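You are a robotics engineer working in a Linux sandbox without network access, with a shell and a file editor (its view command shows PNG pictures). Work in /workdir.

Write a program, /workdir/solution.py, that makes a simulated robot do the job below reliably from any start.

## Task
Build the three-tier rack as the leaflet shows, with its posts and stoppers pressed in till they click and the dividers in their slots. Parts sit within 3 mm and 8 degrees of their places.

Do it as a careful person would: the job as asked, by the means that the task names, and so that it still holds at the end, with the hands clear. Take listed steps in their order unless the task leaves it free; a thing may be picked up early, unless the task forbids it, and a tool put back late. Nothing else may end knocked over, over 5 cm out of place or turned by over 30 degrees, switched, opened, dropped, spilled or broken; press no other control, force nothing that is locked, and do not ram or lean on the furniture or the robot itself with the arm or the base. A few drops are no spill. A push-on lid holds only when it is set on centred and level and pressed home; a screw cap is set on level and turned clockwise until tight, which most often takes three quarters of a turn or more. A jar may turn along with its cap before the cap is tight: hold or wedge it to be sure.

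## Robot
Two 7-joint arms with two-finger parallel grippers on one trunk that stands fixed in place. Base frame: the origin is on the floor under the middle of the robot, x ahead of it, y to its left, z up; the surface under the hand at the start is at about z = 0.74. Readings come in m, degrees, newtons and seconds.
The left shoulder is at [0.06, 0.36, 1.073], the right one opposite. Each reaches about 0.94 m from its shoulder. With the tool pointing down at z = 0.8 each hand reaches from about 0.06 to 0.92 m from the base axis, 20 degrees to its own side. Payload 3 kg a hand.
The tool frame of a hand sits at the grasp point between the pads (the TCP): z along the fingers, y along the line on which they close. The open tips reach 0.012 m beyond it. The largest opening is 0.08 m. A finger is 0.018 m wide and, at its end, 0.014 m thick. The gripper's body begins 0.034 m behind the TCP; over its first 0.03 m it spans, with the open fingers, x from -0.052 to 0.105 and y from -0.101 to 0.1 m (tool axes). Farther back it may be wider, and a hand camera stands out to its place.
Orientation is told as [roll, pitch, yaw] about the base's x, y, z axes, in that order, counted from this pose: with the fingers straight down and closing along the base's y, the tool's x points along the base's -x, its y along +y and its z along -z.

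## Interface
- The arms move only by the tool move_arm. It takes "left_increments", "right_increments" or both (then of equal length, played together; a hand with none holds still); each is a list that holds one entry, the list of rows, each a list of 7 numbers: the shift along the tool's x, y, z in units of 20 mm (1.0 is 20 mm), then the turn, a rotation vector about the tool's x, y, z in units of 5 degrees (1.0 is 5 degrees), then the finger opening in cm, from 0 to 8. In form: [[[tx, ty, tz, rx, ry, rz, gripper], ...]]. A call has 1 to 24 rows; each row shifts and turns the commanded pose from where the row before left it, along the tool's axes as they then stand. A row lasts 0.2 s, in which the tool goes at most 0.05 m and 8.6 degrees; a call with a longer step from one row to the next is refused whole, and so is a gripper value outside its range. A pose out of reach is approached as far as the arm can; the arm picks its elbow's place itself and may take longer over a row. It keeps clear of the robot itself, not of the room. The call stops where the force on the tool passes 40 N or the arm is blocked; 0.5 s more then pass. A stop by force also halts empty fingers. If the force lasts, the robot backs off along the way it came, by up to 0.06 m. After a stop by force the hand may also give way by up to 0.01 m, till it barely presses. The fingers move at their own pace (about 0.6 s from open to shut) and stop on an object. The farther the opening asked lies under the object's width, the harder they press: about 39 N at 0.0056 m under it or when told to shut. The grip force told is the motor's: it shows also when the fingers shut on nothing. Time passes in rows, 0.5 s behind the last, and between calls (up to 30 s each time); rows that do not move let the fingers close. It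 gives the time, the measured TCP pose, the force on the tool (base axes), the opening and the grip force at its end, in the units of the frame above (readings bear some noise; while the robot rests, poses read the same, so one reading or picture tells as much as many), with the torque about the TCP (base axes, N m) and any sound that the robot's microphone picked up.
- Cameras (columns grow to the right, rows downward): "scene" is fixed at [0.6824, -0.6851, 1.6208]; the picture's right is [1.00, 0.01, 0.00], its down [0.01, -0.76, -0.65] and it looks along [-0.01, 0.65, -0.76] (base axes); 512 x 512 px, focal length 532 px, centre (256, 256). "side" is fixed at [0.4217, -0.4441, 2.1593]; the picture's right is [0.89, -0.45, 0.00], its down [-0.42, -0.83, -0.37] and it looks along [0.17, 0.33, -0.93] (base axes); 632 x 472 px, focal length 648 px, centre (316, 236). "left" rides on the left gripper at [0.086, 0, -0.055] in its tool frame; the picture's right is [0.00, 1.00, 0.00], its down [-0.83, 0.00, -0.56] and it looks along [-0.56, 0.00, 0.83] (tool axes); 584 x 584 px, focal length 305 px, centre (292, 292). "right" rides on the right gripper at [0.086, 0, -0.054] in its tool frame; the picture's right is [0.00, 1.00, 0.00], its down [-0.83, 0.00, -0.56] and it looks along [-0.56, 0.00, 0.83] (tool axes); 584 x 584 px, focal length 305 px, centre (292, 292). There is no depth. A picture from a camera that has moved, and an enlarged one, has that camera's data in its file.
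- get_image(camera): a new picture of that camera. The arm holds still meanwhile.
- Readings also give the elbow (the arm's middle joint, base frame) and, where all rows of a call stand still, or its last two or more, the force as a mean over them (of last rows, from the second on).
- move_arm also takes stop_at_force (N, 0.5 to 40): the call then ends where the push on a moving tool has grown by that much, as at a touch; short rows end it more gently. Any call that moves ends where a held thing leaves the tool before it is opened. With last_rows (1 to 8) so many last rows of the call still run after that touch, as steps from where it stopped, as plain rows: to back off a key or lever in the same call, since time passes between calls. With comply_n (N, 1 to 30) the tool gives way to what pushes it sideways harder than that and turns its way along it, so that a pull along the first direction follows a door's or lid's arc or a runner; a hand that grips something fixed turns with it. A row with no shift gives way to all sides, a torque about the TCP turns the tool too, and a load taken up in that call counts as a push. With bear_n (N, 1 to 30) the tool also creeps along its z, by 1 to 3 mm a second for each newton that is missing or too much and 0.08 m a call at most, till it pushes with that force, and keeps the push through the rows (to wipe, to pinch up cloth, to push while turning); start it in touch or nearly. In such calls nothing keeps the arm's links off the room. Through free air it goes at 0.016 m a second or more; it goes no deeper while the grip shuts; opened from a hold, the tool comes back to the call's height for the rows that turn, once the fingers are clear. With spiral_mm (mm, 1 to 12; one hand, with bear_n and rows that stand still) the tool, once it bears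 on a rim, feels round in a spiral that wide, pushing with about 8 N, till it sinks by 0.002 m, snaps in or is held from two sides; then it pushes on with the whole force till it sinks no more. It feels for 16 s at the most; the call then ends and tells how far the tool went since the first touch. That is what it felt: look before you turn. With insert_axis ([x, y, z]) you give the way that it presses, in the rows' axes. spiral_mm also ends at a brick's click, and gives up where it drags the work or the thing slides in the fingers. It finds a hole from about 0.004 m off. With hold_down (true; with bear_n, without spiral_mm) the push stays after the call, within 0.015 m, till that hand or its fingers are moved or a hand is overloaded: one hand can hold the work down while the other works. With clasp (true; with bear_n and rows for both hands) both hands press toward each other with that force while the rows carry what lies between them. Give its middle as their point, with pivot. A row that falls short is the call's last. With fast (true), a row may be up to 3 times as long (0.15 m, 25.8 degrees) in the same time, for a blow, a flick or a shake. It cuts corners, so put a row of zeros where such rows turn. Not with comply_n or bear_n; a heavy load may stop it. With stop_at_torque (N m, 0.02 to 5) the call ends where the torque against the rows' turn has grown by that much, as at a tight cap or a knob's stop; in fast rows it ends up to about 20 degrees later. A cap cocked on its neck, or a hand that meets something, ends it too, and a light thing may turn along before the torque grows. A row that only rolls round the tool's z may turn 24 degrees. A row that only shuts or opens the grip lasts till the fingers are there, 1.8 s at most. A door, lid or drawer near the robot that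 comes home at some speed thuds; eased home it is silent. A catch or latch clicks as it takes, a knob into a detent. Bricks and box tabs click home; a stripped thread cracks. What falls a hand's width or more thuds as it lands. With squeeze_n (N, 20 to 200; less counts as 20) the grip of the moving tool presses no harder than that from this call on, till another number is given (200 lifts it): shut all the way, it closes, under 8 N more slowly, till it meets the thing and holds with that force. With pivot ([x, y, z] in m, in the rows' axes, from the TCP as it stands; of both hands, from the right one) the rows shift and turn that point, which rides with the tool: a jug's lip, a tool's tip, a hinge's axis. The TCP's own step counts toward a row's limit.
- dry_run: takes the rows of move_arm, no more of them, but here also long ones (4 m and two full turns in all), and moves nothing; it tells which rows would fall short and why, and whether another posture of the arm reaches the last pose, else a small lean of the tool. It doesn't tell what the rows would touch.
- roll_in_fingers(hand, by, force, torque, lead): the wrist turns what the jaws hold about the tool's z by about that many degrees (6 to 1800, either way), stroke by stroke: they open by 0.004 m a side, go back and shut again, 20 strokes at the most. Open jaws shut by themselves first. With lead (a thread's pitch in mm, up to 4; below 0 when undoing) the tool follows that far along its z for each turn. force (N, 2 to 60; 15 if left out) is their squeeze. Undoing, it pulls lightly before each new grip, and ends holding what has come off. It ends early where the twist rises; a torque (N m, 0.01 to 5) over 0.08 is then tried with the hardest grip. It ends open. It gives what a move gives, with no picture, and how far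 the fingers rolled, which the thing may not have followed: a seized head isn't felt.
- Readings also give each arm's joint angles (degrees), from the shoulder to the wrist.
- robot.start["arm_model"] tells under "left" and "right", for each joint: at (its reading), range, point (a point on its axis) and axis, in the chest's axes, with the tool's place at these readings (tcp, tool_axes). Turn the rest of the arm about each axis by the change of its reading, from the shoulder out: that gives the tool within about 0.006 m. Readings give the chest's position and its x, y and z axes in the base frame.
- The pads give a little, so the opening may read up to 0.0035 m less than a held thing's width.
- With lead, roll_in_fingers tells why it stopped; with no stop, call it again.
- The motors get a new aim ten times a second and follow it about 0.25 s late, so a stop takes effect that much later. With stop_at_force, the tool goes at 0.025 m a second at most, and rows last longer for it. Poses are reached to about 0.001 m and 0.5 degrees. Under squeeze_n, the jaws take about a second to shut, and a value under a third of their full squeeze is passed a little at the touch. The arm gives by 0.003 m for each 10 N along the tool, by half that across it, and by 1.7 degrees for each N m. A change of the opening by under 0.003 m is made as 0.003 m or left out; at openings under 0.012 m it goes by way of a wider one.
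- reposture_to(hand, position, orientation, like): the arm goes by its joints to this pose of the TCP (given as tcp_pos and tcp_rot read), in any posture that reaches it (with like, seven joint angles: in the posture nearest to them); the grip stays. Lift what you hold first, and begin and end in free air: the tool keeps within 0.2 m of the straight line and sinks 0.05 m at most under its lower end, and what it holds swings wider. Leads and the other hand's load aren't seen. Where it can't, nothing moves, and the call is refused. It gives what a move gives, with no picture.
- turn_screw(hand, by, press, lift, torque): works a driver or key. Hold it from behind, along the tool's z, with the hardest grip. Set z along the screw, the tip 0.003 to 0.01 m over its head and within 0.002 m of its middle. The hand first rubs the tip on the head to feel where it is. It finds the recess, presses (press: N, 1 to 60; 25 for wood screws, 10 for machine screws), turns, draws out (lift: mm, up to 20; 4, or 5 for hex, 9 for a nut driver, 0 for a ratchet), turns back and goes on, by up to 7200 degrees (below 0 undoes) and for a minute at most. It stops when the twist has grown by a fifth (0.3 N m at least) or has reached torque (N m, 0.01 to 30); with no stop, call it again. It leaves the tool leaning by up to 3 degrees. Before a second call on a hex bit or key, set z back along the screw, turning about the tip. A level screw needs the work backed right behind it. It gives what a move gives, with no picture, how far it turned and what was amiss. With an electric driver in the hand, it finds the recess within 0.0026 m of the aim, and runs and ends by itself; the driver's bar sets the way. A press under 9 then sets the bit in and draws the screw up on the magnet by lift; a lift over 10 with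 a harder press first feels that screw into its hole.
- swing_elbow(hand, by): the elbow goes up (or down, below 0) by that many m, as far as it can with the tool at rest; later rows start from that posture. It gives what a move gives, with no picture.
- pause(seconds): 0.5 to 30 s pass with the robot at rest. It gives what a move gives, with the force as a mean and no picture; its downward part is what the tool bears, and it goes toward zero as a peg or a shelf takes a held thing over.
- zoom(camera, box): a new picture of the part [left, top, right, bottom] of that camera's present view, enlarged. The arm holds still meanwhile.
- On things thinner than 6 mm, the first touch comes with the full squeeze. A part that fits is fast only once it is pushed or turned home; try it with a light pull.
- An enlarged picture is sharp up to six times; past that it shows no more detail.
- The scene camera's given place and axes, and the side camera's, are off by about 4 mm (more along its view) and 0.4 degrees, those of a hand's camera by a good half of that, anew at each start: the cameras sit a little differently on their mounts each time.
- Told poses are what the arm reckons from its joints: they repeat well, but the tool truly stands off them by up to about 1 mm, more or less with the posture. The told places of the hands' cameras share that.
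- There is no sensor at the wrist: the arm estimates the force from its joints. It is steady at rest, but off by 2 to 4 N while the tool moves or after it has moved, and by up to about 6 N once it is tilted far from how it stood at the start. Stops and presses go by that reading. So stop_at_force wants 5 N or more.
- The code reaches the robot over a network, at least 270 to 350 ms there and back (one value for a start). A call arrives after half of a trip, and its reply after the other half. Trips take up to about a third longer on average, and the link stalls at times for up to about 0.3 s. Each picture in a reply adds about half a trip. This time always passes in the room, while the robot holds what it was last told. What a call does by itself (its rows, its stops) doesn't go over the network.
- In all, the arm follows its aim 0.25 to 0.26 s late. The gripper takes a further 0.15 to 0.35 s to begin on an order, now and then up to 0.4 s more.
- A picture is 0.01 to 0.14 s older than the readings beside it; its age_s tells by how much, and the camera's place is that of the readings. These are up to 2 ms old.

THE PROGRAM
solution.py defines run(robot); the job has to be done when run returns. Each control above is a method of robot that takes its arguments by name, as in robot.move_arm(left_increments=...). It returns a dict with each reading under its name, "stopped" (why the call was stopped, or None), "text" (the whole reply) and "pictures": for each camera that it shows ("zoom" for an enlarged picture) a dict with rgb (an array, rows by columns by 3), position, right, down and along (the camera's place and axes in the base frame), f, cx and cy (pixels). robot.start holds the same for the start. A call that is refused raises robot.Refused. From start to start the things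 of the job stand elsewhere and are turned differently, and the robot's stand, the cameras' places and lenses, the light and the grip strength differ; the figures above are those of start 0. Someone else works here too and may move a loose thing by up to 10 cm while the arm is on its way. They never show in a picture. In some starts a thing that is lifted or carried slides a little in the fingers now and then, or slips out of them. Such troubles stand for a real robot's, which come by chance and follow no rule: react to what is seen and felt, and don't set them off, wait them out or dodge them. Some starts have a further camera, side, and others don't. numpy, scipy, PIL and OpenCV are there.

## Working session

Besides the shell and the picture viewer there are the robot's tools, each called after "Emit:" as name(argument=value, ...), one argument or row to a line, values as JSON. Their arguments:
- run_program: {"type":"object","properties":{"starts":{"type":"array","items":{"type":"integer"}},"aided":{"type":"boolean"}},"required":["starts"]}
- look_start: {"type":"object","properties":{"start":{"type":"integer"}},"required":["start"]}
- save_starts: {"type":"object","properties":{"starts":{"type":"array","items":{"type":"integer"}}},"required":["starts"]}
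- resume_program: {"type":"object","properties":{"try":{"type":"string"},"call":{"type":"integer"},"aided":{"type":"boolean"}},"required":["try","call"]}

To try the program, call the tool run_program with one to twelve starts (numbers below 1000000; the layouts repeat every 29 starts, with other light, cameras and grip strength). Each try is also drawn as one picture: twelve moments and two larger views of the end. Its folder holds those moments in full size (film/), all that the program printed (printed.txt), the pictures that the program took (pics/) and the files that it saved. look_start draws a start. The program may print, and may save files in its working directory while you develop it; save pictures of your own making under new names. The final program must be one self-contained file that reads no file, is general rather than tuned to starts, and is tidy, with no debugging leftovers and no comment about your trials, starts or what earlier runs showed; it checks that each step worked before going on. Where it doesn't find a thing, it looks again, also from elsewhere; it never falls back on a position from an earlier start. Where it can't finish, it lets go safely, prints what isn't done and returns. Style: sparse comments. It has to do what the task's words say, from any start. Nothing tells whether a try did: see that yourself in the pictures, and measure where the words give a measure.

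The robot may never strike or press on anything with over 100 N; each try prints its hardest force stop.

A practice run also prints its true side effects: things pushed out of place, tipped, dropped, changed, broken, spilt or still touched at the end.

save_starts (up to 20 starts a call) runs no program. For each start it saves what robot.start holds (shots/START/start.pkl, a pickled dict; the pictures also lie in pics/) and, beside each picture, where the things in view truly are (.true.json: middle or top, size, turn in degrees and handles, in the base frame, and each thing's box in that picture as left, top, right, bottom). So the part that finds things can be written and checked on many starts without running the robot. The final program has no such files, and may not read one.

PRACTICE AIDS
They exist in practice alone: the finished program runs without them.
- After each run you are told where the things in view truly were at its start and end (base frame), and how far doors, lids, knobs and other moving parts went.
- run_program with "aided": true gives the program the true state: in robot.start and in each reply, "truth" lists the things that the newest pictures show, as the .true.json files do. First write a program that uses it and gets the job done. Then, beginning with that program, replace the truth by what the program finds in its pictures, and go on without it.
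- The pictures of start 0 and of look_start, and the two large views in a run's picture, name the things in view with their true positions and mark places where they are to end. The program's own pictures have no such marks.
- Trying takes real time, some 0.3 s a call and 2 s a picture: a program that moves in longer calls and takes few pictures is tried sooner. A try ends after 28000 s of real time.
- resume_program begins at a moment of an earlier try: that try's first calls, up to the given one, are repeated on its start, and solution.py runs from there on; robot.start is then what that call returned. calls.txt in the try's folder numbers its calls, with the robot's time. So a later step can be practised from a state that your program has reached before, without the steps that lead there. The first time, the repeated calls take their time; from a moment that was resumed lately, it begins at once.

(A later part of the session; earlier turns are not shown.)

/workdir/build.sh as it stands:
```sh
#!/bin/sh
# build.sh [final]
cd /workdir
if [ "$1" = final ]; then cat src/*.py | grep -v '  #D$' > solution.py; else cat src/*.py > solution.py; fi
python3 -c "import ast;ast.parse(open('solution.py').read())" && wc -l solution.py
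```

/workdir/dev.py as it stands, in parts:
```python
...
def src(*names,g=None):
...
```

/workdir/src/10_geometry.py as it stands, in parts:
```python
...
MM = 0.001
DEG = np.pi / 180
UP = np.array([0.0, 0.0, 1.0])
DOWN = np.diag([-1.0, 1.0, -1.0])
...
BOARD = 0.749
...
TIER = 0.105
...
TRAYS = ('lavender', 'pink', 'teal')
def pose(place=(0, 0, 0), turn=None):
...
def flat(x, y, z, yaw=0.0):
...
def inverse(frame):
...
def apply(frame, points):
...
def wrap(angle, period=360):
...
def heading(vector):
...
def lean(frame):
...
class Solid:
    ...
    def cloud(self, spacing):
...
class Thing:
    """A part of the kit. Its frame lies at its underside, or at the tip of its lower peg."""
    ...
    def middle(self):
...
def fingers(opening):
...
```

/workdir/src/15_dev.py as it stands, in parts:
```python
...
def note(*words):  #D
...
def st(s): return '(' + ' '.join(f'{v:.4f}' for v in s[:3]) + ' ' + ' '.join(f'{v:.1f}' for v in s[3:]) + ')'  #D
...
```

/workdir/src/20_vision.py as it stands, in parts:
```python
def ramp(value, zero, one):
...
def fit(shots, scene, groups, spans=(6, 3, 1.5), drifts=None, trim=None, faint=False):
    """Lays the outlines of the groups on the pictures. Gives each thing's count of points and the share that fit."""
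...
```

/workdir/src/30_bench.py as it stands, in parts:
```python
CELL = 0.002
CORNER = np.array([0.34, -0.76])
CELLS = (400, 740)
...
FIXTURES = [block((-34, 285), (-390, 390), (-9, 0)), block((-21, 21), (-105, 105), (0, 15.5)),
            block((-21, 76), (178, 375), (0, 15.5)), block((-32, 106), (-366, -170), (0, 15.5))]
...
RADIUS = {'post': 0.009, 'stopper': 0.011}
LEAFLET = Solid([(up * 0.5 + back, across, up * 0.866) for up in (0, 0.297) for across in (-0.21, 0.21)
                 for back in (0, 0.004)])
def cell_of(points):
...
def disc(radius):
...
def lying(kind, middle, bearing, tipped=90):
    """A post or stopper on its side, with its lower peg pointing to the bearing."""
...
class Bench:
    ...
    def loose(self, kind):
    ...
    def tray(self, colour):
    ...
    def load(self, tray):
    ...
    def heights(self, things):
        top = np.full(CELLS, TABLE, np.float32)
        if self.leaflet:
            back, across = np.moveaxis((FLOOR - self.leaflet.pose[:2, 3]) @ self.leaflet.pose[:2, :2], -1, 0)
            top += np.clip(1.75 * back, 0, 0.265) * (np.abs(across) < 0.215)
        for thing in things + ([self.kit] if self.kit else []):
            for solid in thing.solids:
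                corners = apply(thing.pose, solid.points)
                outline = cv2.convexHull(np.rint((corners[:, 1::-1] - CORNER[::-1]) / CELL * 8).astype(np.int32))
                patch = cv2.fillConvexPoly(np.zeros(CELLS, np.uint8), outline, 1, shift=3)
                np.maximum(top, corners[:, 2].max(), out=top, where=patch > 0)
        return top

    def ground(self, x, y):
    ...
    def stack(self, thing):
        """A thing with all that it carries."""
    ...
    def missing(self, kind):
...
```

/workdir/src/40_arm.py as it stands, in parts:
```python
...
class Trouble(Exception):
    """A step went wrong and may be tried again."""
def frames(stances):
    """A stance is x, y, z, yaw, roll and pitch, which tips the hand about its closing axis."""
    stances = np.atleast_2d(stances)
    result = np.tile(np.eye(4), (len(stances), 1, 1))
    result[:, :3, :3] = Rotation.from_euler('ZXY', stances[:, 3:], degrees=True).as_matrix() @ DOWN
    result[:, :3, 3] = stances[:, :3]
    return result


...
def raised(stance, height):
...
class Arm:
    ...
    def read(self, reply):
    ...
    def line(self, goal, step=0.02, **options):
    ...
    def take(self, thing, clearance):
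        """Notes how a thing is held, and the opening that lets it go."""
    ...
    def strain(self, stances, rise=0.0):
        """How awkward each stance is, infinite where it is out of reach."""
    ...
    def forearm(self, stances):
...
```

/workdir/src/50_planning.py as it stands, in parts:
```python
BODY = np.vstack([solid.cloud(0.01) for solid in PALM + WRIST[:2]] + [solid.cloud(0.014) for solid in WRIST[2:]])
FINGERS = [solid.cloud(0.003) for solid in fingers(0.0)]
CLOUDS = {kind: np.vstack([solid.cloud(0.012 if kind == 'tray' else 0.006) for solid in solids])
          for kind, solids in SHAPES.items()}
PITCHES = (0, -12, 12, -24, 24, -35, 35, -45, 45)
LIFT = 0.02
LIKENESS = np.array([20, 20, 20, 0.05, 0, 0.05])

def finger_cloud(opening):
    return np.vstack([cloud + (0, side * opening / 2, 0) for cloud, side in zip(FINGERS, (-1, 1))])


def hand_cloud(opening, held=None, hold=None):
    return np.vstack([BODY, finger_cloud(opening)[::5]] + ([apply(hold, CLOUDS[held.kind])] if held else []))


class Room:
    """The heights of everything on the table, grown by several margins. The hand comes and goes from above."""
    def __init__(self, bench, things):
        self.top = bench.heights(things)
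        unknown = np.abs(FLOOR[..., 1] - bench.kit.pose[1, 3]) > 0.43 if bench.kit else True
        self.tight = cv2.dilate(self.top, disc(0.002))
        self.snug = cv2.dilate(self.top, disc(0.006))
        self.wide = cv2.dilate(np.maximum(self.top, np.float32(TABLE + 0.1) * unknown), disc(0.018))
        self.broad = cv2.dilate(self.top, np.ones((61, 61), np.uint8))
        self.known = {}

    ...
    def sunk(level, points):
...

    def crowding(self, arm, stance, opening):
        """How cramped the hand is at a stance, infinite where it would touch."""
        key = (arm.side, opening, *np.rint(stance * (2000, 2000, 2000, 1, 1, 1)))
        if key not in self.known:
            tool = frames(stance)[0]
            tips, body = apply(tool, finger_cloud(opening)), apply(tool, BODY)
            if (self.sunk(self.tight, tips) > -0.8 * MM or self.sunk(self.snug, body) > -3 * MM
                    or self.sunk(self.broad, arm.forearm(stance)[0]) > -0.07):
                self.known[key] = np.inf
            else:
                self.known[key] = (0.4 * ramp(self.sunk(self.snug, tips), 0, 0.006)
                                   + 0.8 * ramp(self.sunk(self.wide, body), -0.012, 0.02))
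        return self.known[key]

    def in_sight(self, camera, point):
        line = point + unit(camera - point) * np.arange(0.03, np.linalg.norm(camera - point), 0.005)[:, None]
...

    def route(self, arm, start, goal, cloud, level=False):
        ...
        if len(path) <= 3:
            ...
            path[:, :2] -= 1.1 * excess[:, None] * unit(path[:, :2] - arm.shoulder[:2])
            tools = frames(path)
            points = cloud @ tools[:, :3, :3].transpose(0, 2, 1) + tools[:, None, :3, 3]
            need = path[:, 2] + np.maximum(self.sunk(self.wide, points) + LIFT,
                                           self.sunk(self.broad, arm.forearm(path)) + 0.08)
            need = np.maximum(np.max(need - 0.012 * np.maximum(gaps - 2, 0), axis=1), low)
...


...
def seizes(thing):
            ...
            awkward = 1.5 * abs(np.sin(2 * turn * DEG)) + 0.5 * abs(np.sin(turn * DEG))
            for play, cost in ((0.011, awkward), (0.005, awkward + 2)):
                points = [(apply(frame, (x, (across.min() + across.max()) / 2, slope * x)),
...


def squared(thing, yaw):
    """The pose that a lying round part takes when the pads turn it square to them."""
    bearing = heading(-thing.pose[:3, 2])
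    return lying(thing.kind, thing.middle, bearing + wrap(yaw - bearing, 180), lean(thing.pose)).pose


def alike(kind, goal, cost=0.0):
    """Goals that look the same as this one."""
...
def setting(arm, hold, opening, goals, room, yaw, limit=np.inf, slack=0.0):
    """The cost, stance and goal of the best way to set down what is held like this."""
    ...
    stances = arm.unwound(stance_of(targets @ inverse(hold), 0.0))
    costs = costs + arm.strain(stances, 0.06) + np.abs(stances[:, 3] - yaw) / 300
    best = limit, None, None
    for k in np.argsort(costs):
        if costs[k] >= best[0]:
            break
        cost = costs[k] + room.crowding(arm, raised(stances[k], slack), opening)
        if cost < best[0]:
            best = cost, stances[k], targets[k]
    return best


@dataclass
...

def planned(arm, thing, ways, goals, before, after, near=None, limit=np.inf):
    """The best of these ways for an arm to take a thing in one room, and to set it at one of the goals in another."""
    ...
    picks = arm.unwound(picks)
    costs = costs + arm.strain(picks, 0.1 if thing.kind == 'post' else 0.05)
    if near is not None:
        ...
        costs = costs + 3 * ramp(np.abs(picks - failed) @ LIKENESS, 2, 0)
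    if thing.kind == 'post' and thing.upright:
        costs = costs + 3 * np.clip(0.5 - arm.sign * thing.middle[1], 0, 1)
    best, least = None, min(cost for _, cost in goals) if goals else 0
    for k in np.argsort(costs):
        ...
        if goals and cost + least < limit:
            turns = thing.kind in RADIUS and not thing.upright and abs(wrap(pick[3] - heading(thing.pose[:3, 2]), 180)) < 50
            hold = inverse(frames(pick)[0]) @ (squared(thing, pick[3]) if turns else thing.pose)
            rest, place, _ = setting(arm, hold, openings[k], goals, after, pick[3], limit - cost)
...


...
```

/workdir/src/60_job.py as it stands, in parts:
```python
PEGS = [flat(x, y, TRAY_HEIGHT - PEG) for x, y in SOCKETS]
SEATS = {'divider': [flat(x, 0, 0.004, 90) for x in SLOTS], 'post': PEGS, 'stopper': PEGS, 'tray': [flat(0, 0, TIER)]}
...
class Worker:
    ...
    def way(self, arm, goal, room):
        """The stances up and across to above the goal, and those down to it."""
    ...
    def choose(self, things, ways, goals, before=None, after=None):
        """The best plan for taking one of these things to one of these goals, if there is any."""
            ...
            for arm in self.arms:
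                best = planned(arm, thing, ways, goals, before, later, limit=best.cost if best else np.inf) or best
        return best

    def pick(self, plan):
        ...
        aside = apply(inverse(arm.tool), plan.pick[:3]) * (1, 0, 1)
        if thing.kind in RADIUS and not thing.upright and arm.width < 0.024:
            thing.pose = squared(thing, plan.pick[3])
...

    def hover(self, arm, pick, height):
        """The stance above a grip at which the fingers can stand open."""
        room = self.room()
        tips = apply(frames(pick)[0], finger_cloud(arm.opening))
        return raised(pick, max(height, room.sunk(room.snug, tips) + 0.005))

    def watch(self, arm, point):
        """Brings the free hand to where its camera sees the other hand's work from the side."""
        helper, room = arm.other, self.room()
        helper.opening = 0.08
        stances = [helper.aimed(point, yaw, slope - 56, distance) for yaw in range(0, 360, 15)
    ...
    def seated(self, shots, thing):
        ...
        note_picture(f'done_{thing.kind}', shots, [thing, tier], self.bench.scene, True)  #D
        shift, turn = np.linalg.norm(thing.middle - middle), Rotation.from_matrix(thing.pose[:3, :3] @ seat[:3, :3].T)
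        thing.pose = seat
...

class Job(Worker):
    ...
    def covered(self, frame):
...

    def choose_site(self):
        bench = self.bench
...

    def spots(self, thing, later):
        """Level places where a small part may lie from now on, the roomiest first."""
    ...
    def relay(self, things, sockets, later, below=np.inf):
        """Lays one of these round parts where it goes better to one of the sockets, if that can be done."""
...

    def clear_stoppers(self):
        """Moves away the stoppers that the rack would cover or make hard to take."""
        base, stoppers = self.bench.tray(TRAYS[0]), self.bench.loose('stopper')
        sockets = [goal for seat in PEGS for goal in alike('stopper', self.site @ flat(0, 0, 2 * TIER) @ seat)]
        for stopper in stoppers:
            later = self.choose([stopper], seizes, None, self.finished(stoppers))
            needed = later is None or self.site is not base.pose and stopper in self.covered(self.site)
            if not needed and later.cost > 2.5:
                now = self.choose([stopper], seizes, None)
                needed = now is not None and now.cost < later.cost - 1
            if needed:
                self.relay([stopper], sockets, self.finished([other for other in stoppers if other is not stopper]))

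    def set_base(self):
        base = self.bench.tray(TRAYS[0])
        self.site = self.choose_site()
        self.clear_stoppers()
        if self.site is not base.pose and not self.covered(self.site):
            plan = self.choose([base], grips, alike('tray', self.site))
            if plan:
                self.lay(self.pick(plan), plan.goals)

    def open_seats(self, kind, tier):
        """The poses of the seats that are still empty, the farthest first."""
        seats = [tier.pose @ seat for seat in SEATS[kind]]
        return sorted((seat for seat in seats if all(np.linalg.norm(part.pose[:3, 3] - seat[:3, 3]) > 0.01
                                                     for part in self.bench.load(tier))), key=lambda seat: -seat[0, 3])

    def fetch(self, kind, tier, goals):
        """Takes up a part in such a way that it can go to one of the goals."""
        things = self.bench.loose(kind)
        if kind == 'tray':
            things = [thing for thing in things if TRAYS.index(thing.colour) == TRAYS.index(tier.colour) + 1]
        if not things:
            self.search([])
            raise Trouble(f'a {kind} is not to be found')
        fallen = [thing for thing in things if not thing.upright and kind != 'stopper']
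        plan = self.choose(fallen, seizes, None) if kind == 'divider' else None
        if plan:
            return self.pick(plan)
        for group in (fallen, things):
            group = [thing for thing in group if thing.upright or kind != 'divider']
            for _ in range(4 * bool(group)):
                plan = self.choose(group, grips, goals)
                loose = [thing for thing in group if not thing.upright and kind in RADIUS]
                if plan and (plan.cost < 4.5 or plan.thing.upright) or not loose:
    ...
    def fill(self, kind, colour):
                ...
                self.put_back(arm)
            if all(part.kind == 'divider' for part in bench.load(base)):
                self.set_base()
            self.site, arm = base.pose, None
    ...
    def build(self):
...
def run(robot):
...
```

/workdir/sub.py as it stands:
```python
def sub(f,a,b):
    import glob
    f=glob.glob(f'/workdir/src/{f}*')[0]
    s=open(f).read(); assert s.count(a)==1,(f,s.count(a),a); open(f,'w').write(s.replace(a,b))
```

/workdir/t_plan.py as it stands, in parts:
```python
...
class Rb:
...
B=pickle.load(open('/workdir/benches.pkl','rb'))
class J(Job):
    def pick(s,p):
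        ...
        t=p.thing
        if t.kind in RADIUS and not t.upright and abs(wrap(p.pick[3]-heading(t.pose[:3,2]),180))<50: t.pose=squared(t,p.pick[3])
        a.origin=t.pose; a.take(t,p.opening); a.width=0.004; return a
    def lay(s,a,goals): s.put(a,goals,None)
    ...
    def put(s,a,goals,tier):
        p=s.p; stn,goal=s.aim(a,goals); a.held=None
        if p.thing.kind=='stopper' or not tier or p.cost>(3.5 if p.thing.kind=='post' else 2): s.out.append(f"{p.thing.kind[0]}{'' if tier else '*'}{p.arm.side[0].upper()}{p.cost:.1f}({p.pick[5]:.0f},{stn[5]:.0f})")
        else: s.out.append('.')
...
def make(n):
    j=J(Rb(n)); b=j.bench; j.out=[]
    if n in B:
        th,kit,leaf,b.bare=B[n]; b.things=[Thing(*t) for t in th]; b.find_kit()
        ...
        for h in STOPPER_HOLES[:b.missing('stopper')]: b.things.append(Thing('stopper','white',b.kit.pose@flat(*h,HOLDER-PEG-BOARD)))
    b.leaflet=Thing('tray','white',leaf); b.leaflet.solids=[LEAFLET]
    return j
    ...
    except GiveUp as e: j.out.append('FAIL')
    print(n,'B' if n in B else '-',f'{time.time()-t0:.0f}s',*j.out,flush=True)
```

```bash
cd /workdir && (python3 t_dbg.py 10 > /tmp/d1.txt 2>&1 &); cat > /tmp/prof.py <<'EOF'
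import sys,cProfile,pstats
sys.path.insert(0,'/workdir'); sys.argv=['x']
exec(open('/workdir/t_plan.py').read().split("if __name__")[0])
print(len(BODY),[len(f) for f in FINGERS])
j=make(0); cProfile.run('j.build()','/tmp/prof.out'); pstats.Stats('/tmp/prof.out').sort_stats('cumtime').print_stats(28)
EOF
python3 /tmp/prof.py | cut -c1-150 | tail -38;  cat /tmp/d1.txt | cut -c1-200 | tail -12; head -9 /tmp/d1.txt
```

```text
Sun Jan  3 07:50:23 2027    /tmp/prof.out

         33895607 function calls (33895490 primitive calls) in 77.787 seconds

   Ordered by: cumulative time
   List reduced from 250 to 28 due to restriction <28>

   ncalls  tottime  percall  cumtime  percall filename:lineno(function)
        1    0.000    0.000   77.791   77.791 {built-in method builtins.exec}
        1    0.000    0.000   77.790   77.790 <string>:1(<module>)
        1    0.000    0.000   77.790   77.790 /workdir/src/60_job.py:577(build)
       18    0.000    0.000   77.774    4.321 /workdir/src/60_job.py:561(persist)
       18    0.008    0.000   77.774    4.321 /workdir/src/60_job.py:510(fill)
      423    0.009    0.000   72.572    0.172 /workdir/src/60_job.py:138(choose)
      918    0.889    0.001   68.209    0.074 /workdir/src/50_planning.py:179(planned)
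       18    0.005    0.000   56.880    3.160 /workdir/src/60_job.py:482(fetch)
        4    0.005    0.001   33.722    8.430 /workdir/src/60_job.py:437(relay)
    44145    5.751    0.000   26.384    0.001 /workdir/src/40_arm.py:200(posture)
    12536    0.418    0.000   22.066    0.002 /workdir/src/50_planning.py:153(setting)
    13454    0.701    0.000   20.121    0.001 /workdir/src/40_arm.py:230(strain)
    34832    0.649    0.000   18.657    0.001 /workdir/src/50_planning.py:36(crowding)
       17    0.005    0.000   17.270    1.016 /workdir/src/60_job.py:454(clear_stoppers)
   164762    9.044    0.000   12.624    0.000 /workdir/src/40_arm.py:11(frames)
   182731    2.610    0.000   11.842    0.000 /workdir/src/50_planning.py:32(sunk)
   441450    2.076    0.000    8.558    0.000 /workdir/src/10_geometry.py:55(square)
   182743    3.816    0.000    8.489    0.000 /workdir/src/30_bench.py:18(cell_of)
      184    0.560    0.003    8.132    0.044 /workdir/src/50_planning.py:23(__init__)
    17237    0.247    0.000    8.054    0.000 /workdir/src/40_arm.py:269(forearm)
   706320    2.540    0.000    7.712    0.000 /workdir/src/10_geometry.py:51(unit)
   433198    0.456    0.000    7.451    0.000 /workdir/src/50_planning.py:118(seizes)
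   515696    2.339    0.000    6.833    0.000 /workdir/src/50_planning.py:94(fan)
      184    5.334    0.029    6.068    0.033 /workdir/src/30_bench.py:132(heights)
      113    0.002    0.000    5.801    0.051 /workdir/src/60_job.py:25(room)


   aim (0.7820 -0.1418 0.9490 44.0 0.1 -12.0) 0
STEP post pink [0.6474 0.0586 0.88  ]
   aim (0.6474 0.0586 0.9490 -61.0 0.0 0.0) 0
STEP post pink [ 0.644  -0.1394  0.88  ]
   aim (0.6440 -0.1394 0.9490 -61.0 -0.0 -12.0) 0
STEP tray pink [ 0.7147 -0.0416  0.959 ]
   aim (0.6532 -0.0406 0.9890 89.0 0.0 -12.0) 0
STEP divider teal [ 0.7152 -0.0106  0.963 ]
   aim (0.7152 -0.0106 0.9950 -1.0 0.0 0.0) 0
STEP divider teal [ 0.7142 -0.0726  0.963 ]
TROUBLE no divider can be brought to its place

kit [ 0.6022 -0.0397] -0.9837957842436252
lavender tray [ 0.1832 -0.016   0.0201] 0 78
pink tray [0.193  0.2652 0.02  ] 0 89
teal tray [ 0.2614 -0.3311  0.02  ] 0 179
white stopper [-0.0316 -0.003   0.0108] 90 97
white stopper [ 0.044  -0.1363  0.0112] 90 -105
white stopper [ 0.0513 -0.0091  0.0112] 90 -71
white stopper [-0.0287 -0.1446  0.0112] 90 138
Trying again, as no divider can be brought to its place.
```

```bash
cd /workdir && cat > /tmp/pool.py <<'EOF'
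import sys
sys.path.insert(0,'/workdir'); sys.argv=['x']
exec(open('/workdir/t_plan.py').read().split("if __name__")[0])
S=1200; im=np.full((620,1100,3),255,np.uint8)
def px(p): return (int(550-p[1]*S),int(480-p[0]*S))
for s in FIXTURES: cv2.rectangle(im,px(s.points.min(0)),px(s.points.max(0)),(0,120,200),1)
for n in range(29):
    b=make(n).bench; K=inverse(b.kit.pose)
    t=b.tray('lavender'); c=apply(K@t.pose,[(a*.093,d*.063,0) for a,d in((1,1),(1,-1),(-1,-1),(-1,1))]); cv2.polylines(im,[np.array([px(p) for p in c])],True,(240,200,200),1)
    for t in b.loose('stopper'):
        p=apply(K,t.middle); q=apply(K,t.pose[:3,3]); cv2.circle(im,px(p),9,(0,0,200) if t.upright else (0,0,0),1); cv2.line(im,px(p),px(q),(0,0,0),1); cv2.putText(im,str(n),px(p+(-.003,.005,0)),0,.3,(0,130,0))
cv2.imwrite('/tmp/pool.png',im); print(len(BODY),[len(f) for f in FINGERS])
EOF
python3 /tmp/pool.py
```

```text
1180 [524, 524]
```

View /tmp/pool.png

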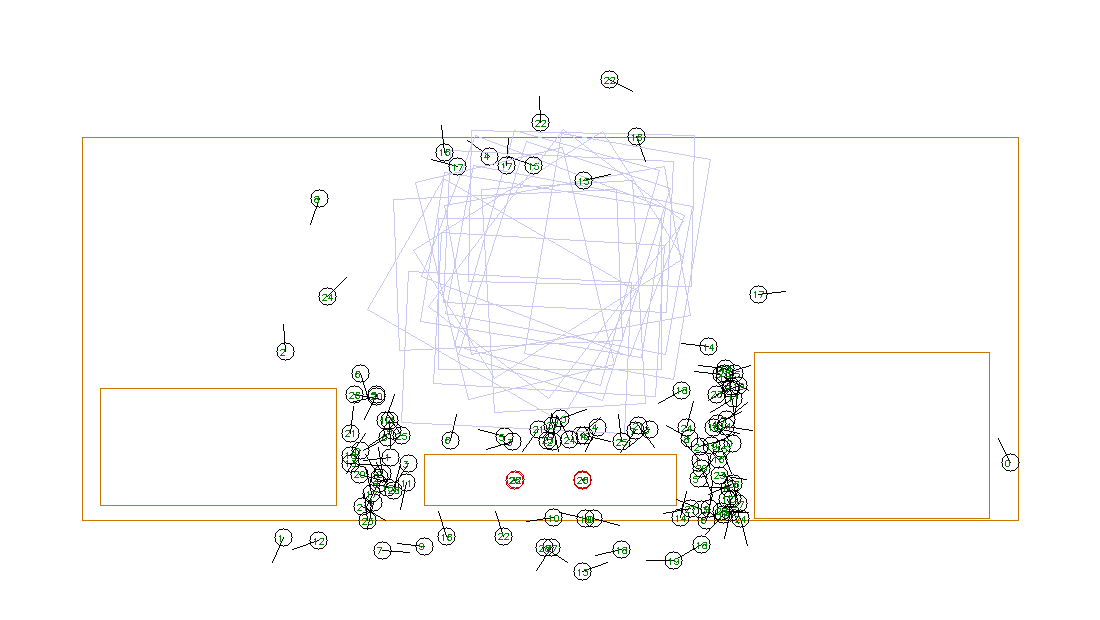

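```bash
cd /workdir && python3 - <<'EOF'
from sub import sub
sub('30','''        for thing in things + ([self.kit] if self.kit else []):
            for solid in thing.solids:
                corners = apply(thing.pose, solid.points)
                outline = cv2.convexHull(np.rint((corners[:, 1::-1] - CORNER[::-1]) / CELL * 8).astype(np.int32))
                patch = cv2.fillConvexPoly(np.zeros(CELLS, np.uint8), outline, 1, shift=3)
                np.maximum(top, corners[:, 2].max(), out=top, where=patch > 0)
        return top
''','''        things, parts = things + [self.kit] * bool(self.kit), np.zeros_like(top)
        pieces = [apply(thing.pose, solid.points) for thing in things for solid in thing.solids]
        for corners in sorted(pieces, key=lambda corners: corners[:, 2].max()):
            outline = cv2.convexHull(np.rint((corners[:, 1::-1] - CORNER[::-1]) / CELL * 8).astype(np.int32))
            cv2.fillConvexPoly(parts, outline, float(corners[:, 2].max()), shift=3)
        return np.maximum(top, parts)
''')
sub('40','''    result = np.tile(np.eye(4), (len(stances), 1, 1))
    result[:, :3, :3] = Rotation.from_euler('ZXY', stances[:, 3:], degrees=True).as_matrix() @ DOWN
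    result[:, :3, 3] = stances[:, :3]
    return result
''','''    (cy, cr, cp), (sy, sr, sp), zero = np.cos(stances[:, 3:].T * DEG), np.sin(stances[:, 3:].T * DEG), 0 * stances[:, 0]
    return np.array([[sy * sr * sp - cy * cp, -sy * cr, -cy * sp - sy * sr * cp, stances[:, 0]],
                     [-sy * cp - cy * sr * sp, cy * cr, cy * sr * cp - sy * sp, stances[:, 1]],
                     [cr * sp, sr, -cr * cp, stances[:, 2]], [zero, zero, zero, zero + 1]]).transpose(2, 0, 1)
''')
sub('50','''FINGERS = [solid.cloud(0.003) for solid in fingers(0.0)]
''','''FINGERS = np.array([solid.cloud(0.003) for solid in fingers(0.0)])
''')
sub('50','''PITCHES = (0, -12, 12, -24, 24, -35, 35, -45, 45)
''','''PITCHES = (0, -12, 12, -22, 22, -30, 30, -38, 38, -45, 45)
SLACK = 5 * MM
''')
sub('50','''def finger_cloud(opening):
    return np.vstack([cloud + (0, side * opening / 2, 0) for cloud, side in zip(FINGERS, (-1, 1))])


def hand_cloud(opening, held=None, hold=None):
    return np.vstack([BODY, finger_cloud(opening)[::5]] + ([apply(hold, CLOUDS[held.kind])] if held else []))
''','''def finger_cloud(opening, stride=1):
    shift = np.multiply.outer(opening, [[0, 0.5, 0]])
    return np.concatenate([FINGERS[0, ::stride] - shift, FINGERS[1, ::stride] + shift], -2)


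def hand_cloud(opening, held=None, hold=None):
    return np.vstack([BODY, finger_cloud(opening, 5)] + ([apply(hold, CLOUDS[held.kind])] if held else []))


def carried(stances, cloud):
    tools = frames(stances)
    return cloud @ tools[:, :3, :3].transpose(0, 2, 1) + tools[:, None, :3, 3]
''')
sub('50','''        self.snug = cv2.dilate(self.top, disc(0.006))
''','''        # A fingertip may brush a loose stopper, which gives way.
        fixed = bench.heights([thing for thing in things if thing not in bench.loose('stopper')])
        self.firm = np.maximum(cv2.dilate(fixed, disc(0.002)), cv2.erode(self.top, disc(0.002)))
        self.snug = cv2.dilate(self.top, disc(0.006))
''')
s=open('src/50_planning.py').read()
a=s.index('    def crowding'); b=s.index('    def in_sight')
s=s[:a]+'''    def sift(self, arm, stances, openings, costs, slack):
        """The numbers of the stances that pass a quick test for room, the cheapest first."""
        order = np.argsort(costs)[:np.isfinite(costs).sum()]
        for batch in np.split(order, range(60, len(order), 300)) if len(order) else ():
            tips = carried(stances[batch], finger_cloud(openings[batch], 13))
            depth = np.maximum(self.sunk(self.firm, tips), self.sunk(self.snug, carried(stances[batch], BODY[::9])))
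            yield from batch[(depth < slack) & (self.sunk(self.broad, arm.forearm(stances[batch])) < -0.07)]

    def crowding(self, stance, opening):
        """How far the hand has to be raised from a stance so as not to touch, and how cramped it then is."""
        key = (opening, *np.rint(stance * (1e4, 1e4, 1e4, 5, 5, 5)))
        if key not in self.known:
            tips, body = carried(stance, finger_cloud(opening))[0], carried(stance, BODY)[0]
            rise = max(self.sunk(self.firm, tips) + 0.8 * MM, self.sunk(self.snug, body) + 3 * MM, 0)
            self.known[key] = rise, (300 * rise + 2 * (self.sunk(self.tight, tips) > rise)
                                     + 0.4 * ramp(self.sunk(self.snug, tips) - rise, 0, 0.006)
                                     + 0.8 * ramp(self.sunk(self.wide, body) - rise, -0.012, 0.02))
        return self.known[key]

'''+s[b:]
open('src/50_planning.py','w').write(s)
sub('50','''            tools = frames(path)
            points = cloud @ tools[:, :3, :3].transpose(0, 2, 1) + tools[:, None, :3, 3]
            need = path[:, 2] + np.maximum(self.sunk(self.wide, points) + LIFT,
''','''            need = path[:, 2] + np.maximum(self.sunk(self.wide, carried(path, cloud)) + LIFT,
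''')
sub('50','''    costs = costs + arm.strain(stances, 0.06) + np.abs(stances[:, 3] - yaw) / 300
    best = limit, None, None
    for k in np.argsort(costs):
        if costs[k] >= best[0]:
            break
        cost = costs[k] + room.crowding(arm, raised(stances[k], slack), opening)
        if cost < best[0]:
            best = cost, stances[k], targets[k]
    return best
''','''    costs = costs + arm.strain(stances, 0.06) + np.abs(stances[:, 3] - yaw) / 300
    best = limit, None, None
    for k in room.sift(arm, stances, np.full(len(goals), opening), np.where(costs < limit, costs, np.inf), slack):
        if costs[k] >= best[0]:
            break
        rise, cost = room.crowding(stances[k], opening)
        if rise <= slack and costs[k] + cost + 1000 * rise < best[0]:
            best = costs[k] + cost + 1000 * rise, stances[k], targets[k]
    return best
''')
sub('50','''    for k in np.argsort(costs):
        if costs[k] + least >= limit:
            break
        lift = max(before.sunk(before.tight, apply(frames(picks[k])[0], finger_cloud(openings[k]))) + MM, 0)
        if lift > 5 * MM:
            continue
        pick = raised(picks[k], lift)
        cost = costs[k] + 200 * lift + before.crowding(arm, pick, openings[k])
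''','''    for k in before.sift(arm, picks, openings, costs, SLACK):
        if costs[k] + least >= limit:
            break
        rise, cost = before.crowding(picks[k], openings[k])
        pick, cost = raised(picks[k], rise), costs[k] + cost if rise < SLACK else np.inf
''')
sub('50',"for play, cost in ((0.011, awkward), (0.005, awkward + 2)):","for play, cost in ((0.011, awkward), (0.005, awkward + 0.5)):")
sub('60','''        room = self.room()
        for slack in (0, 2 * MM, 5 * MM):
            _, stance, goal = setting(arm, arm.hold, arm.clearance, goals, room, arm.stance[3], slack=slack)
            if goal is not None:
                note('   aim', st(stance), slack)  #D
                return stance, goal
        raise Trouble(f'the {arm.held} cannot be set down as it is held')
''','''        cost, stance, goal = setting(arm, arm.hold, arm.clearance, goals, self.room(), arm.stance[3], slack=SLACK)
        if goal is None:
            raise Trouble(f'the {arm.held} cannot be set down as it is held')
        note('   aim', st(stance), round(cost, 1))  #D
        return stance, goal
''')
s=open('src/60_job.py').read()
a=s.index('    def choose_site'); b=s.index('    def spots')
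s=s[:a]+'''    def toil(self, stopper, room=None):
        """How hard a stopper is to take."""
        plan = self.choose([stopper], seizes, None, room)
        return plan.cost if plan else np.inf

    def places(self, room, xs, ys, yaws):
        """Those of these places on the board where the base has room, each with its effort."""
        for x, y, yaw in itertools.product(xs, ys, yaws):
            frame = self.bench.kit.pose @ flat(x, y, 0, yaw)
            outline = apply(frame, CLOUDS['tray']) * (1, 1, 0) + UP * BOARD
            if room.sunk(room.snug, outline) < MM and np.isfinite(self.effort(frame)):
                yield self.effort(frame) + (room.sunk(room.wide, outline) > 0.02), frame

    def choose_site(self):
        """Where the rack is within reach and clear of the stoppers that cannot be taken yet."""
        bench = self.bench
        base, stoppers = bench.tray(TRAYS[0]), bench.loose('stopper')
        room = Room(bench, [thing for thing in bench.things if thing not in bench.stack(base) + stoppers])
        stuck = {stopper: 2 if np.isfinite(self.toil(stopper, self.room(base))) else 8
                 for stopper in stoppers if np.isinf(self.toil(stopper))}
        sites = [(effort + 1.5 + 0.7 * len(self.covered(frame)), frame)
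                 for effort, frame in self.places(room, (0.1125, 0.125, 0.14, 0.16), np.arange(-8, 9, 2) / 100, [90])]
        best = np.inf, base.pose
        for cost, frame in sorted(sites + [(self.effort(base.pose), base.pose)], key=lambda site: site[0]):
            if cost < best[0]:
                cost += 3 * abs(apply(inverse(bench.kit.pose), frame[:3, 3])[1])
                cost += sum(worth for stopper, worth in stuck.items()
                            if np.isinf(self.toil(stopper, self.finished(frame, [stopper]))))
                best = min(best, (cost, frame), key=lambda site: site[0])
        note('site', round(self.effort(base.pose), 2), list(stuck.values()), round(best[0], 2), best[1][:2, 3])  #D
        return best[1]

    def finished(self, site, parts):
        """The room as it will be when only these parts are left to fit."""
        top = site @ flat(0, 0, 2 * TIER)
        rack = [Thing('tray', '', top)] + [Thing('divider', '', top @ seat) for seat in SEATS['divider']]
        return Room(self.bench, rack + parts)

'''+s[b:]
a=s.index('    def clear_stoppers'); b=s.index('    def open_seats')
s=s[:a]+'''    def clear_stoppers(self):
        """Moves away the stoppers that the rack would make hard to take. Gives those that have to go but cannot."""
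        stoppers, stuck = self.bench.loose('stopper'), []
        sockets = [goal for seat in PEGS for goal in alike('stopper', self.site @ flat(0, 0, 2 * TIER) @ seat)]
        for stopper in stoppers:
            later = self.toil(stopper, self.finished(self.site, stoppers))
            needed = np.isinf(later) or self.off_site() and stopper in self.covered(self.site)
            if needed or later > 2.5 and self.toil(stopper) < later - 1:
                others = [other for other in stoppers if other is not stopper]
                if not self.relay([stopper], sockets, self.finished(self.site, others)) and needed:
                    stuck.append(stopper)
        return stuck

    def off_site(self):
        shift = inverse(self.site) @ self.bench.tray(TRAYS[0]).pose
        return np.linalg.norm(shift[:3, 3]) > 0.008 or abs(wrap(heading(shift[:3, 0]), 180)) > 4

    def move_base(self, goals):
        plan = self.choose([self.bench.tray(TRAYS[0])], grips, goals) if goals else None
        if plan:
            self.lay(self.pick(plan), goals)
        return plan is not None

    def make_way(self, stopper):
        """Sets the base aside if it is what keeps the hands from a stopper."""
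        bench = self.bench
        base, goals = bench.tray(TRAYS[0]), []
        if np.isfinite(self.toil(stopper)) or np.isinf(self.toil(stopper, self.room(base))):
            return False
        places = self.places(self.room(base), np.arange(0.1, 0.21, 0.0125), np.arange(-12, 13, 2) / 100, (0, 45, 90, 135))
        places = [(2 + effort / 10, frame) for effort, frame in places] + [(0, self.site)] * (not self.covered(self.site))
        others = [thing for thing in bench.things if thing not in bench.stack(base)]
        for cost, frame in places:
            cost += self.toil(stopper, Room(bench, others + [Thing('tray', '', frame)]))
            goals += alike('tray', frame, cost) if np.isfinite(cost) else []
        note('make way', len(places), len(goals))  #D
        return self.move_base(goals)

    def set_base(self):
        self.site = self.choose_site()
        for _ in range(5):
            stuck = self.clear_stoppers()
            if not any(np.isfinite(self.toil(stopper)) or self.make_way(stopper) for stopper in stuck):
                break
        if self.off_site() and not self.covered(self.site):
            self.move_base(alike('tray', self.site))

'''+s[b:]
open('src/60_job.py','w').write(s)
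sub('60','''        for group in (fallen, things):
''','''        # The dividers next to the rack go first, as it will soon stand in their way.
        nearest = [min(things, key=lambda thing: np.linalg.norm(thing.middle - tier.middle))] * (kind == 'divider')
        for group in (fallen, nearest, things):
''')
sub('60','''loose = [thing for thing in group if not thing.upright and kind in RADIUS]''','''loose = [thing for thing in group if kind in RADIUS and not (plan and thing.upright)]''')
sub('60','''            if all(part.kind == 'divider' for part in bench.load(base)):
''','''            if not bench.load(base):
''')
s=open('t_plan.py').read()
s=s.replace('''    j=J(Rb(n)); b=j.bench; j.out=[]
''','''    seed,n=n,n%29
    j=J(Rb(n)); b=j.bench; j.out=[]
''').replace('''    b.leaflet=Thing''','''    if seed>=29:
        r=np.random.default_rng(seed); pool=[inverse(k)@t[2] for th,k,_,_ in B.values() for t in th if t[0]=='stopper']
        b.things=[t for t in b.things if t.kind!='stopper']
        b.leaflet=Thing('tray','white',leaf); b.leaflet.solids=[LEAFLET]
        while b.missing('stopper'):
            t=Thing('stopper','white',b.kit.pose@pool[r.integers(len(pool))]); top=cv2.dilate(b.heights(b.things),disc(.004))
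            if not t.upright:
                m=t.middle+r.normal(0,.006,3); m[2]=b.ground(*m[:2])+.0112; t=lying('stopper',m,r.uniform(0,360))
                if (top[cell_of(apply(t.pose,CLOUDS['stopper']))]>m[2]-.010).any() or min(np.linalg.norm(m-a.shoulder) for a in j.arms)>.935: continue
            if all(np.linalg.norm(o.middle-t.middle)>.04 for o in b.loose('stopper')): b.things.append(t)
    b.leaflet=Thing''').replace("print(n,'B' if n in B else '-',","print(n,")
open('t_plan.py','w').write(s)
from dev import *
G=src(); st=np.random.rand(5,6)*90
print(np.abs(G['frames'](st)[:,:3,:3]-G['Rotation'].from_euler('ZXY',st[:,3:],degrees=True).as_matrix()@G['DOWN']).max())
EOF
export OMP_NUM_THREADS=1 OPENBLAS_NUM_THREADS=1; (timeout 550 python3 t_plan.py 17 22 10 > /tmp/p1.txt 2>&1 &) ; timeout 550 python3 t_plan.py 1 18 0 21; sleep 20; cat /tmp/p1.txt
```

```text
2.220446049250313e-16
Trying again, as no post can be brought to its place.
1 27s s*R1.7(-22,-23) t*R0.6(-12,-12) dR2.0(22,22) . . pR3.5(-30,-30) . . tL2.3(22,22) . pL4.0(0,-0) pL5.1(-30,-30) FAIL
18 51s s*R2.0(22,23) t*R1.0(-0,0) . . . . . . . . . . . . . . sR1.8(45,-45) s*R1.8(12,14) sR2.3(-22,68) s*L3.2(22,22) sL2.3(30,-60) s*L6.6(-22,-24) sR2.4(45,-45)
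0 52s . . . . . . . . . . . . . dR2.2(30,30) s*L3.3(0,1) sL1.6(45,-45) s*R3.1(0,-1) sR1.8(45,-45) s*L4.2(-12,-12) sL2.2(30,-60) s*R3.3(0,7) sR2.6(22,-68)
21 44s s*R3.9(38,38) s*L3.9(38,38) s*R2.8(38,38) t*R2.7(0,0) . . . . . . . pR3.7(-30,-30) . . . tR2.4(-12,-12) . dR2.6(-12,-12) sL2.2(22,-68) sR2.7(0,90) sR3.8(-12,78) s*L5.0(30,30) sL2.3(30,-60)
17 41s s*R8.4(30,29) s*L12.6(22,22) . . . . . . . . . . . . . . sR1.8(45,-45) sR2.7(0,-90) s*R1.6(22,22) sR2.0(-30,60) s*L2.7(30,30) sL2.8(38,-52)
22 39s s*R7.2(38,29) s*R7.3(22,38) . . . . . . tR2.2(-22,-22) . . . . . . . sR0.4(0,0) sL2.0(45,-45) sR2.2(38,-52) sL4.0(45,-60)
10 51s s*R2.9(22,19) s*R1.2(-12,-12) s*L1.8(0,-0) t*R0.1(-0,-0) . . . . . . . . . . . . . . sR1.9(38,-52) sR2.7(45,-45) s*R1.0(0,-0) sR3.7(0,90) s*R2.8(45,45) sL2.1(38,-52)
```

```bash
cd /workdir && export OMP_NUM_THREADS=1 OPENBLAS_NUM_THREADS=1; (timeout 3000 python3 t_plan.py $(seq 29 57) > /tmp/p1.txt 2>&1 &); cat >> t_dbg.py <<'EOF'
if len(sys.argv)>0 and n==1:
    print([t.middle for t in b.loose('post')])
    tier=b.tray('pink'); seat=j.open_seats('post',tier)[0]; goals=alike('post',seat); room=j.room()
    for t in b.loose('post'):
        for arm in j.arms:
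            p=planned(arm,t,grips,None,room,room); print(arm.side,t.middle,p and (round(p.cost,1),st(p.pick)))
    for arm in j.arms:
      for pitch in (-60,-45,-38,-30,-22,-12,0,12,22,30,38,45,60):
        hold=inverse(frames([0,0,.069,0,0,pitch])[0]); c,s,_=setting(arm,hold,.032,goals,room,0); print(arm.side,pitch,round(c,1),s is not None and st(s))
EOF
python3 t_dbg.py 1 | tail -36 | cut -c1-200
```

```text
   aim (0.7426 0.0726 0.9490 -61.0 -0.0 -0.0) 3.2
STEP post pink [ 0.8769 -0.1279  0.88  ]
   aim (0.7389 -0.1254 0.9490 -46.0 -0.0 -30.0) 3.3
STEP post pink [ 0.8769 -0.1279  0.88  ]
relay post 90 [1.8, 1.9, 2.0, 2.2, 2.5, 2.6, 2.7, 2.7] None
TROUBLE no post can be brought to its place

[array([0.7451, 0.2687, 0.7967])]
left [0.7451 0.2687 0.7967] (np.float64(0.8), '(0.7451 0.2687 0.8202 -120.0 0.0 0.0)')
right [0.7451 0.2687 0.7967] None
left -60 inf False
left -45 inf False
left -38 inf False
left -30 inf False
left -22 inf False
left -12 inf False
left 0 inf False
left 12 inf False
left 22 inf False
left 30 inf False
left 38 inf False
left 45 inf False
left 60 inf False
right -60 1.5 (0.8769 -0.1279 0.9490 44.0 0.0 -60.0)
right -45 0.7 (0.8769 -0.1279 0.9490 44.0 0.0 -45.0)
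right -38 0.6 (0.8769 -0.1279 0.9490 29.0 0.0 -38.0)
right -30 0.6 (0.8769 -0.1279 0.9490 29.0 0.0 -30.0)
right -22 1.0 (0.8769 -0.1279 0.9490 29.0 0.0 -22.0)
right -12 inf False
right 0 inf False
right 12 inf False
right 22 1.9 (0.8769 -0.1279 0.9490 179.0 0.0 22.0)
right 30 1.4 (0.8769 -0.1279 0.9490 179.0 0.0 30.0)
right 38 1.3 (0.8769 -0.1279 0.9490 164.0 0.0 38.0)
right 45 1.3 (0.8769 -0.1279 0.9490 164.0 0.0 45.0)
right 60 2.1 (0.8769 -0.1279 0.9490 -106.0 0.0 60.0)
```

```bash
cd /workdir && python3 - <<'EOF'
from sub import sub
sub('50','''def squared(thing, yaw):
    """The pose that a lying round part takes when the pads turn it square to them."""
    bearing = heading(-thing.pose[:3, 2])
    return lying(thing.kind, thing.middle, bearing + wrap(yaw - bearing, 180), lean(thing.pose)).pose
''','''def squared(thing, yaw):
    """The pose that a round part takes when the pads turn it square to them."""
    if thing.upright:
        return thing.pose @ flat(0, 0, 0, yaw - heading(thing.pose[:3, 0]))
    bearing = heading(-thing.pose[:3, 2])
    return lying(thing.kind, thing.middle, bearing + wrap(yaw - bearing, 180), lean(thing.pose)).pose
''')
sub('50','''            turns = thing.kind in RADIUS and not thing.upright and abs(wrap(pick[3] - heading(thing.pose[:3, 2]), 180)) < 50
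''','''            turns = thing.kind in RADIUS and (thing.upright or abs(wrap(pick[3] - heading(thing.pose[:3, 2]), 180)) < 50)
''')
sub('50','''    if thing.kind == 'post' and thing.upright:
        costs = costs + 3 * np.clip(0.5 - arm.sign * thing.middle[1], 0, 1)
''','')
sub('50','near=None, limit=np.inf):','near=None, limit=np.inf, extra=0.0):')
sub('50',"costs = costs + arm.strain(picks, 0.1 if","costs = costs + extra + arm.strain(picks, 0.1 if")
sub('60','''                best = planned(arm, thing, ways, goals, before, later, limit=best.cost if best else np.inf) or best
''','''                extra = 0.0
                if thing.kind == 'post' and thing.upright:
                    # The right arm reaches only the nearest posts, so these are kept for it.
                    extra = 20 * max(arm.sign * (other.middle - thing.middle)[1] for other in things) + (arm is self.right)
                best = planned(arm, thing, ways, goals, before, later, None, best.cost if best else np.inf, extra) or best
''')
sub('60',"if thing.kind in RADIUS and not thing.upright and arm.width < 0.024:","if thing.kind in RADIUS and arm.width < 0.024:")
s=open('t_plan.py').read()
s=s.replace("if t.kind in RADIUS and not t.upright and abs(wrap(p.pick[3]-heading(t.pose[:3,2]),180))<50:","if t.kind in RADIUS and (t.upright or abs(wrap(p.pick[3]-heading(t.pose[:3,2]),180))<50):").replace("p.cost>(3.5 if p.thing.kind=='post' else 2)","p.cost>(3 if p.thing.kind=='post' else 2.5)")
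open('t_plan.py','w').write(s)
EOF
export OMP_NUM_THREADS=1 OPENBLAS_NUM_THREADS=1; timeout 550 python3 t_plan.py 1 28 21 20 9 12; cat /tmp/p1.txt; ./build.sh
```

```text
1 49s s*R1.7(-22,-23) t*R0.6(-12,-12) . . . . . . . . pL3.3(0,-0) pR3.7(-30,-30) . . . . sR1.8(45,-45) s*R3.0(-12,-12) sR2.1(30,-60) s*R2.5(22,20) sR2.4(30,-60) s*R4.9(0,5) s*R2.9(0,0) sL3.1(30,-60)
28 39s t*L1.4(-12,-12) . . . pL3.3(0,-0) pL3.5(0,0) pL3.5(-38,-38) . . . . . . dL3.1(38,38) dR2.9(22,22) sL3.5(0,90) s*R3.0(-22,-22) sL2.2(45,-45) s*L2.8(22,22) sL2.6(30,-60) s*R2.5(30,30) sR2.2(30,-60)
21 42s s*R3.9(38,38) s*L3.9(38,38) s*R2.8(38,38) t*R2.7(0,0) . . . . . . . pR3.6(-30,-30) . . . . . dR2.6(-12,-12) sL2.2(22,-68) sR2.7(0,90) sR3.8(-12,78) s*L5.0(30,30) sL2.3(30,-60)
20 35s . . pR3.8(-38,-38) . . . tL2.6(22,22) pL3.4(-45,-45) . . . . . dR4.0(30,30) sL0.6(0,-0) sL3.1(38,-51) s*L4.5(-22,-21) sL2.3(30,-60) s*R3.9(38,37) sR2.4(30,-60)
9 51s . . . . . . . . . . . . . . s*L1.2(-12,-12) sL1.7(38,-52) s*R2.4(-12,-13) sR1.8(45,-45) s*L1.8(-12,-9) sL2.2(30,-60) s*L3.4(0,-0) sR3.0(30,-60)
12 37s . . . . . . . . . . . . . . sR2.0(30,-60) s*L2.8(30,31) sL1.7(38,-52) s*L2.6(45,45) sL2.1(45,-45) s*L3.4(0,1) sR2.3(30,-60)
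29 37s s*L3.5(-12,-12) s*R2.5(22,22) . . . . . . . . . . . . . dR2.2(30,30) sR1.6(45,-45) sR2.8(45,-45) s*L2.5(-22,-22) sL1.6(45,-45) s*L3.8(-12,-12) sL2.2(30,-60)
30 49s s*L3.0(30,30) t*R0.5(-12,-12) . . pR3.9(-30,-30) . . . tL2.4(-22,-22) pL3.5(45,45) pR3.8(-30,-30) . . . . . sR1.8(45,-45) s*L1.9(12,12) sL1.6(45,-45) s*R1.9(12,12) sR2.4(22,-68) s*L4.7(0,0) sL2.7(30,-60)
31 36s s*R2.5(-12,-12) s*L2.2(22,22) t*L1.2(-12,-12) . . . . . . . . . . . . . . sL1.3(-22,-22) sR1.8(45,-45) sL2.8(30,-60) s*R3.5(-22,-22) sR2.2(22,-68)
32 38s s*L2.4(30,30) . . . . . . . . . . . . . . sR1.8(45,-45) sL1.7(38,-52) sR2.0(30,-60) s*R4.4(-22,-22) sL2.3(30,-60)
33 40s s*R6.0(-22,-22) . . . . . . . . . . . . . . sR1.8(45,-45) sL2.8(0,90) s*L3.0(-30,-30) sL2.1(30,-60) sR2.7(22,-68)
34 41s s*L9.8(22,22) . . . . . . . . . . . . . . sR1.8(45,-45) sL1.7(45,-45) s*L3.3(-12,-12) sL2.2(30,-60) s*L2.6(30,30) sR2.0(45,-45)
35 29s t*R0.2(-12,-12) . . . . . . . . . . . . . . sL2.1(38,-52) sL2.3(-22,68) s*R2.5(-22,-22) sL2.3(45,-45) s*L3.4(0,0) sR2.4(45,-45)
1982 solution.py
```

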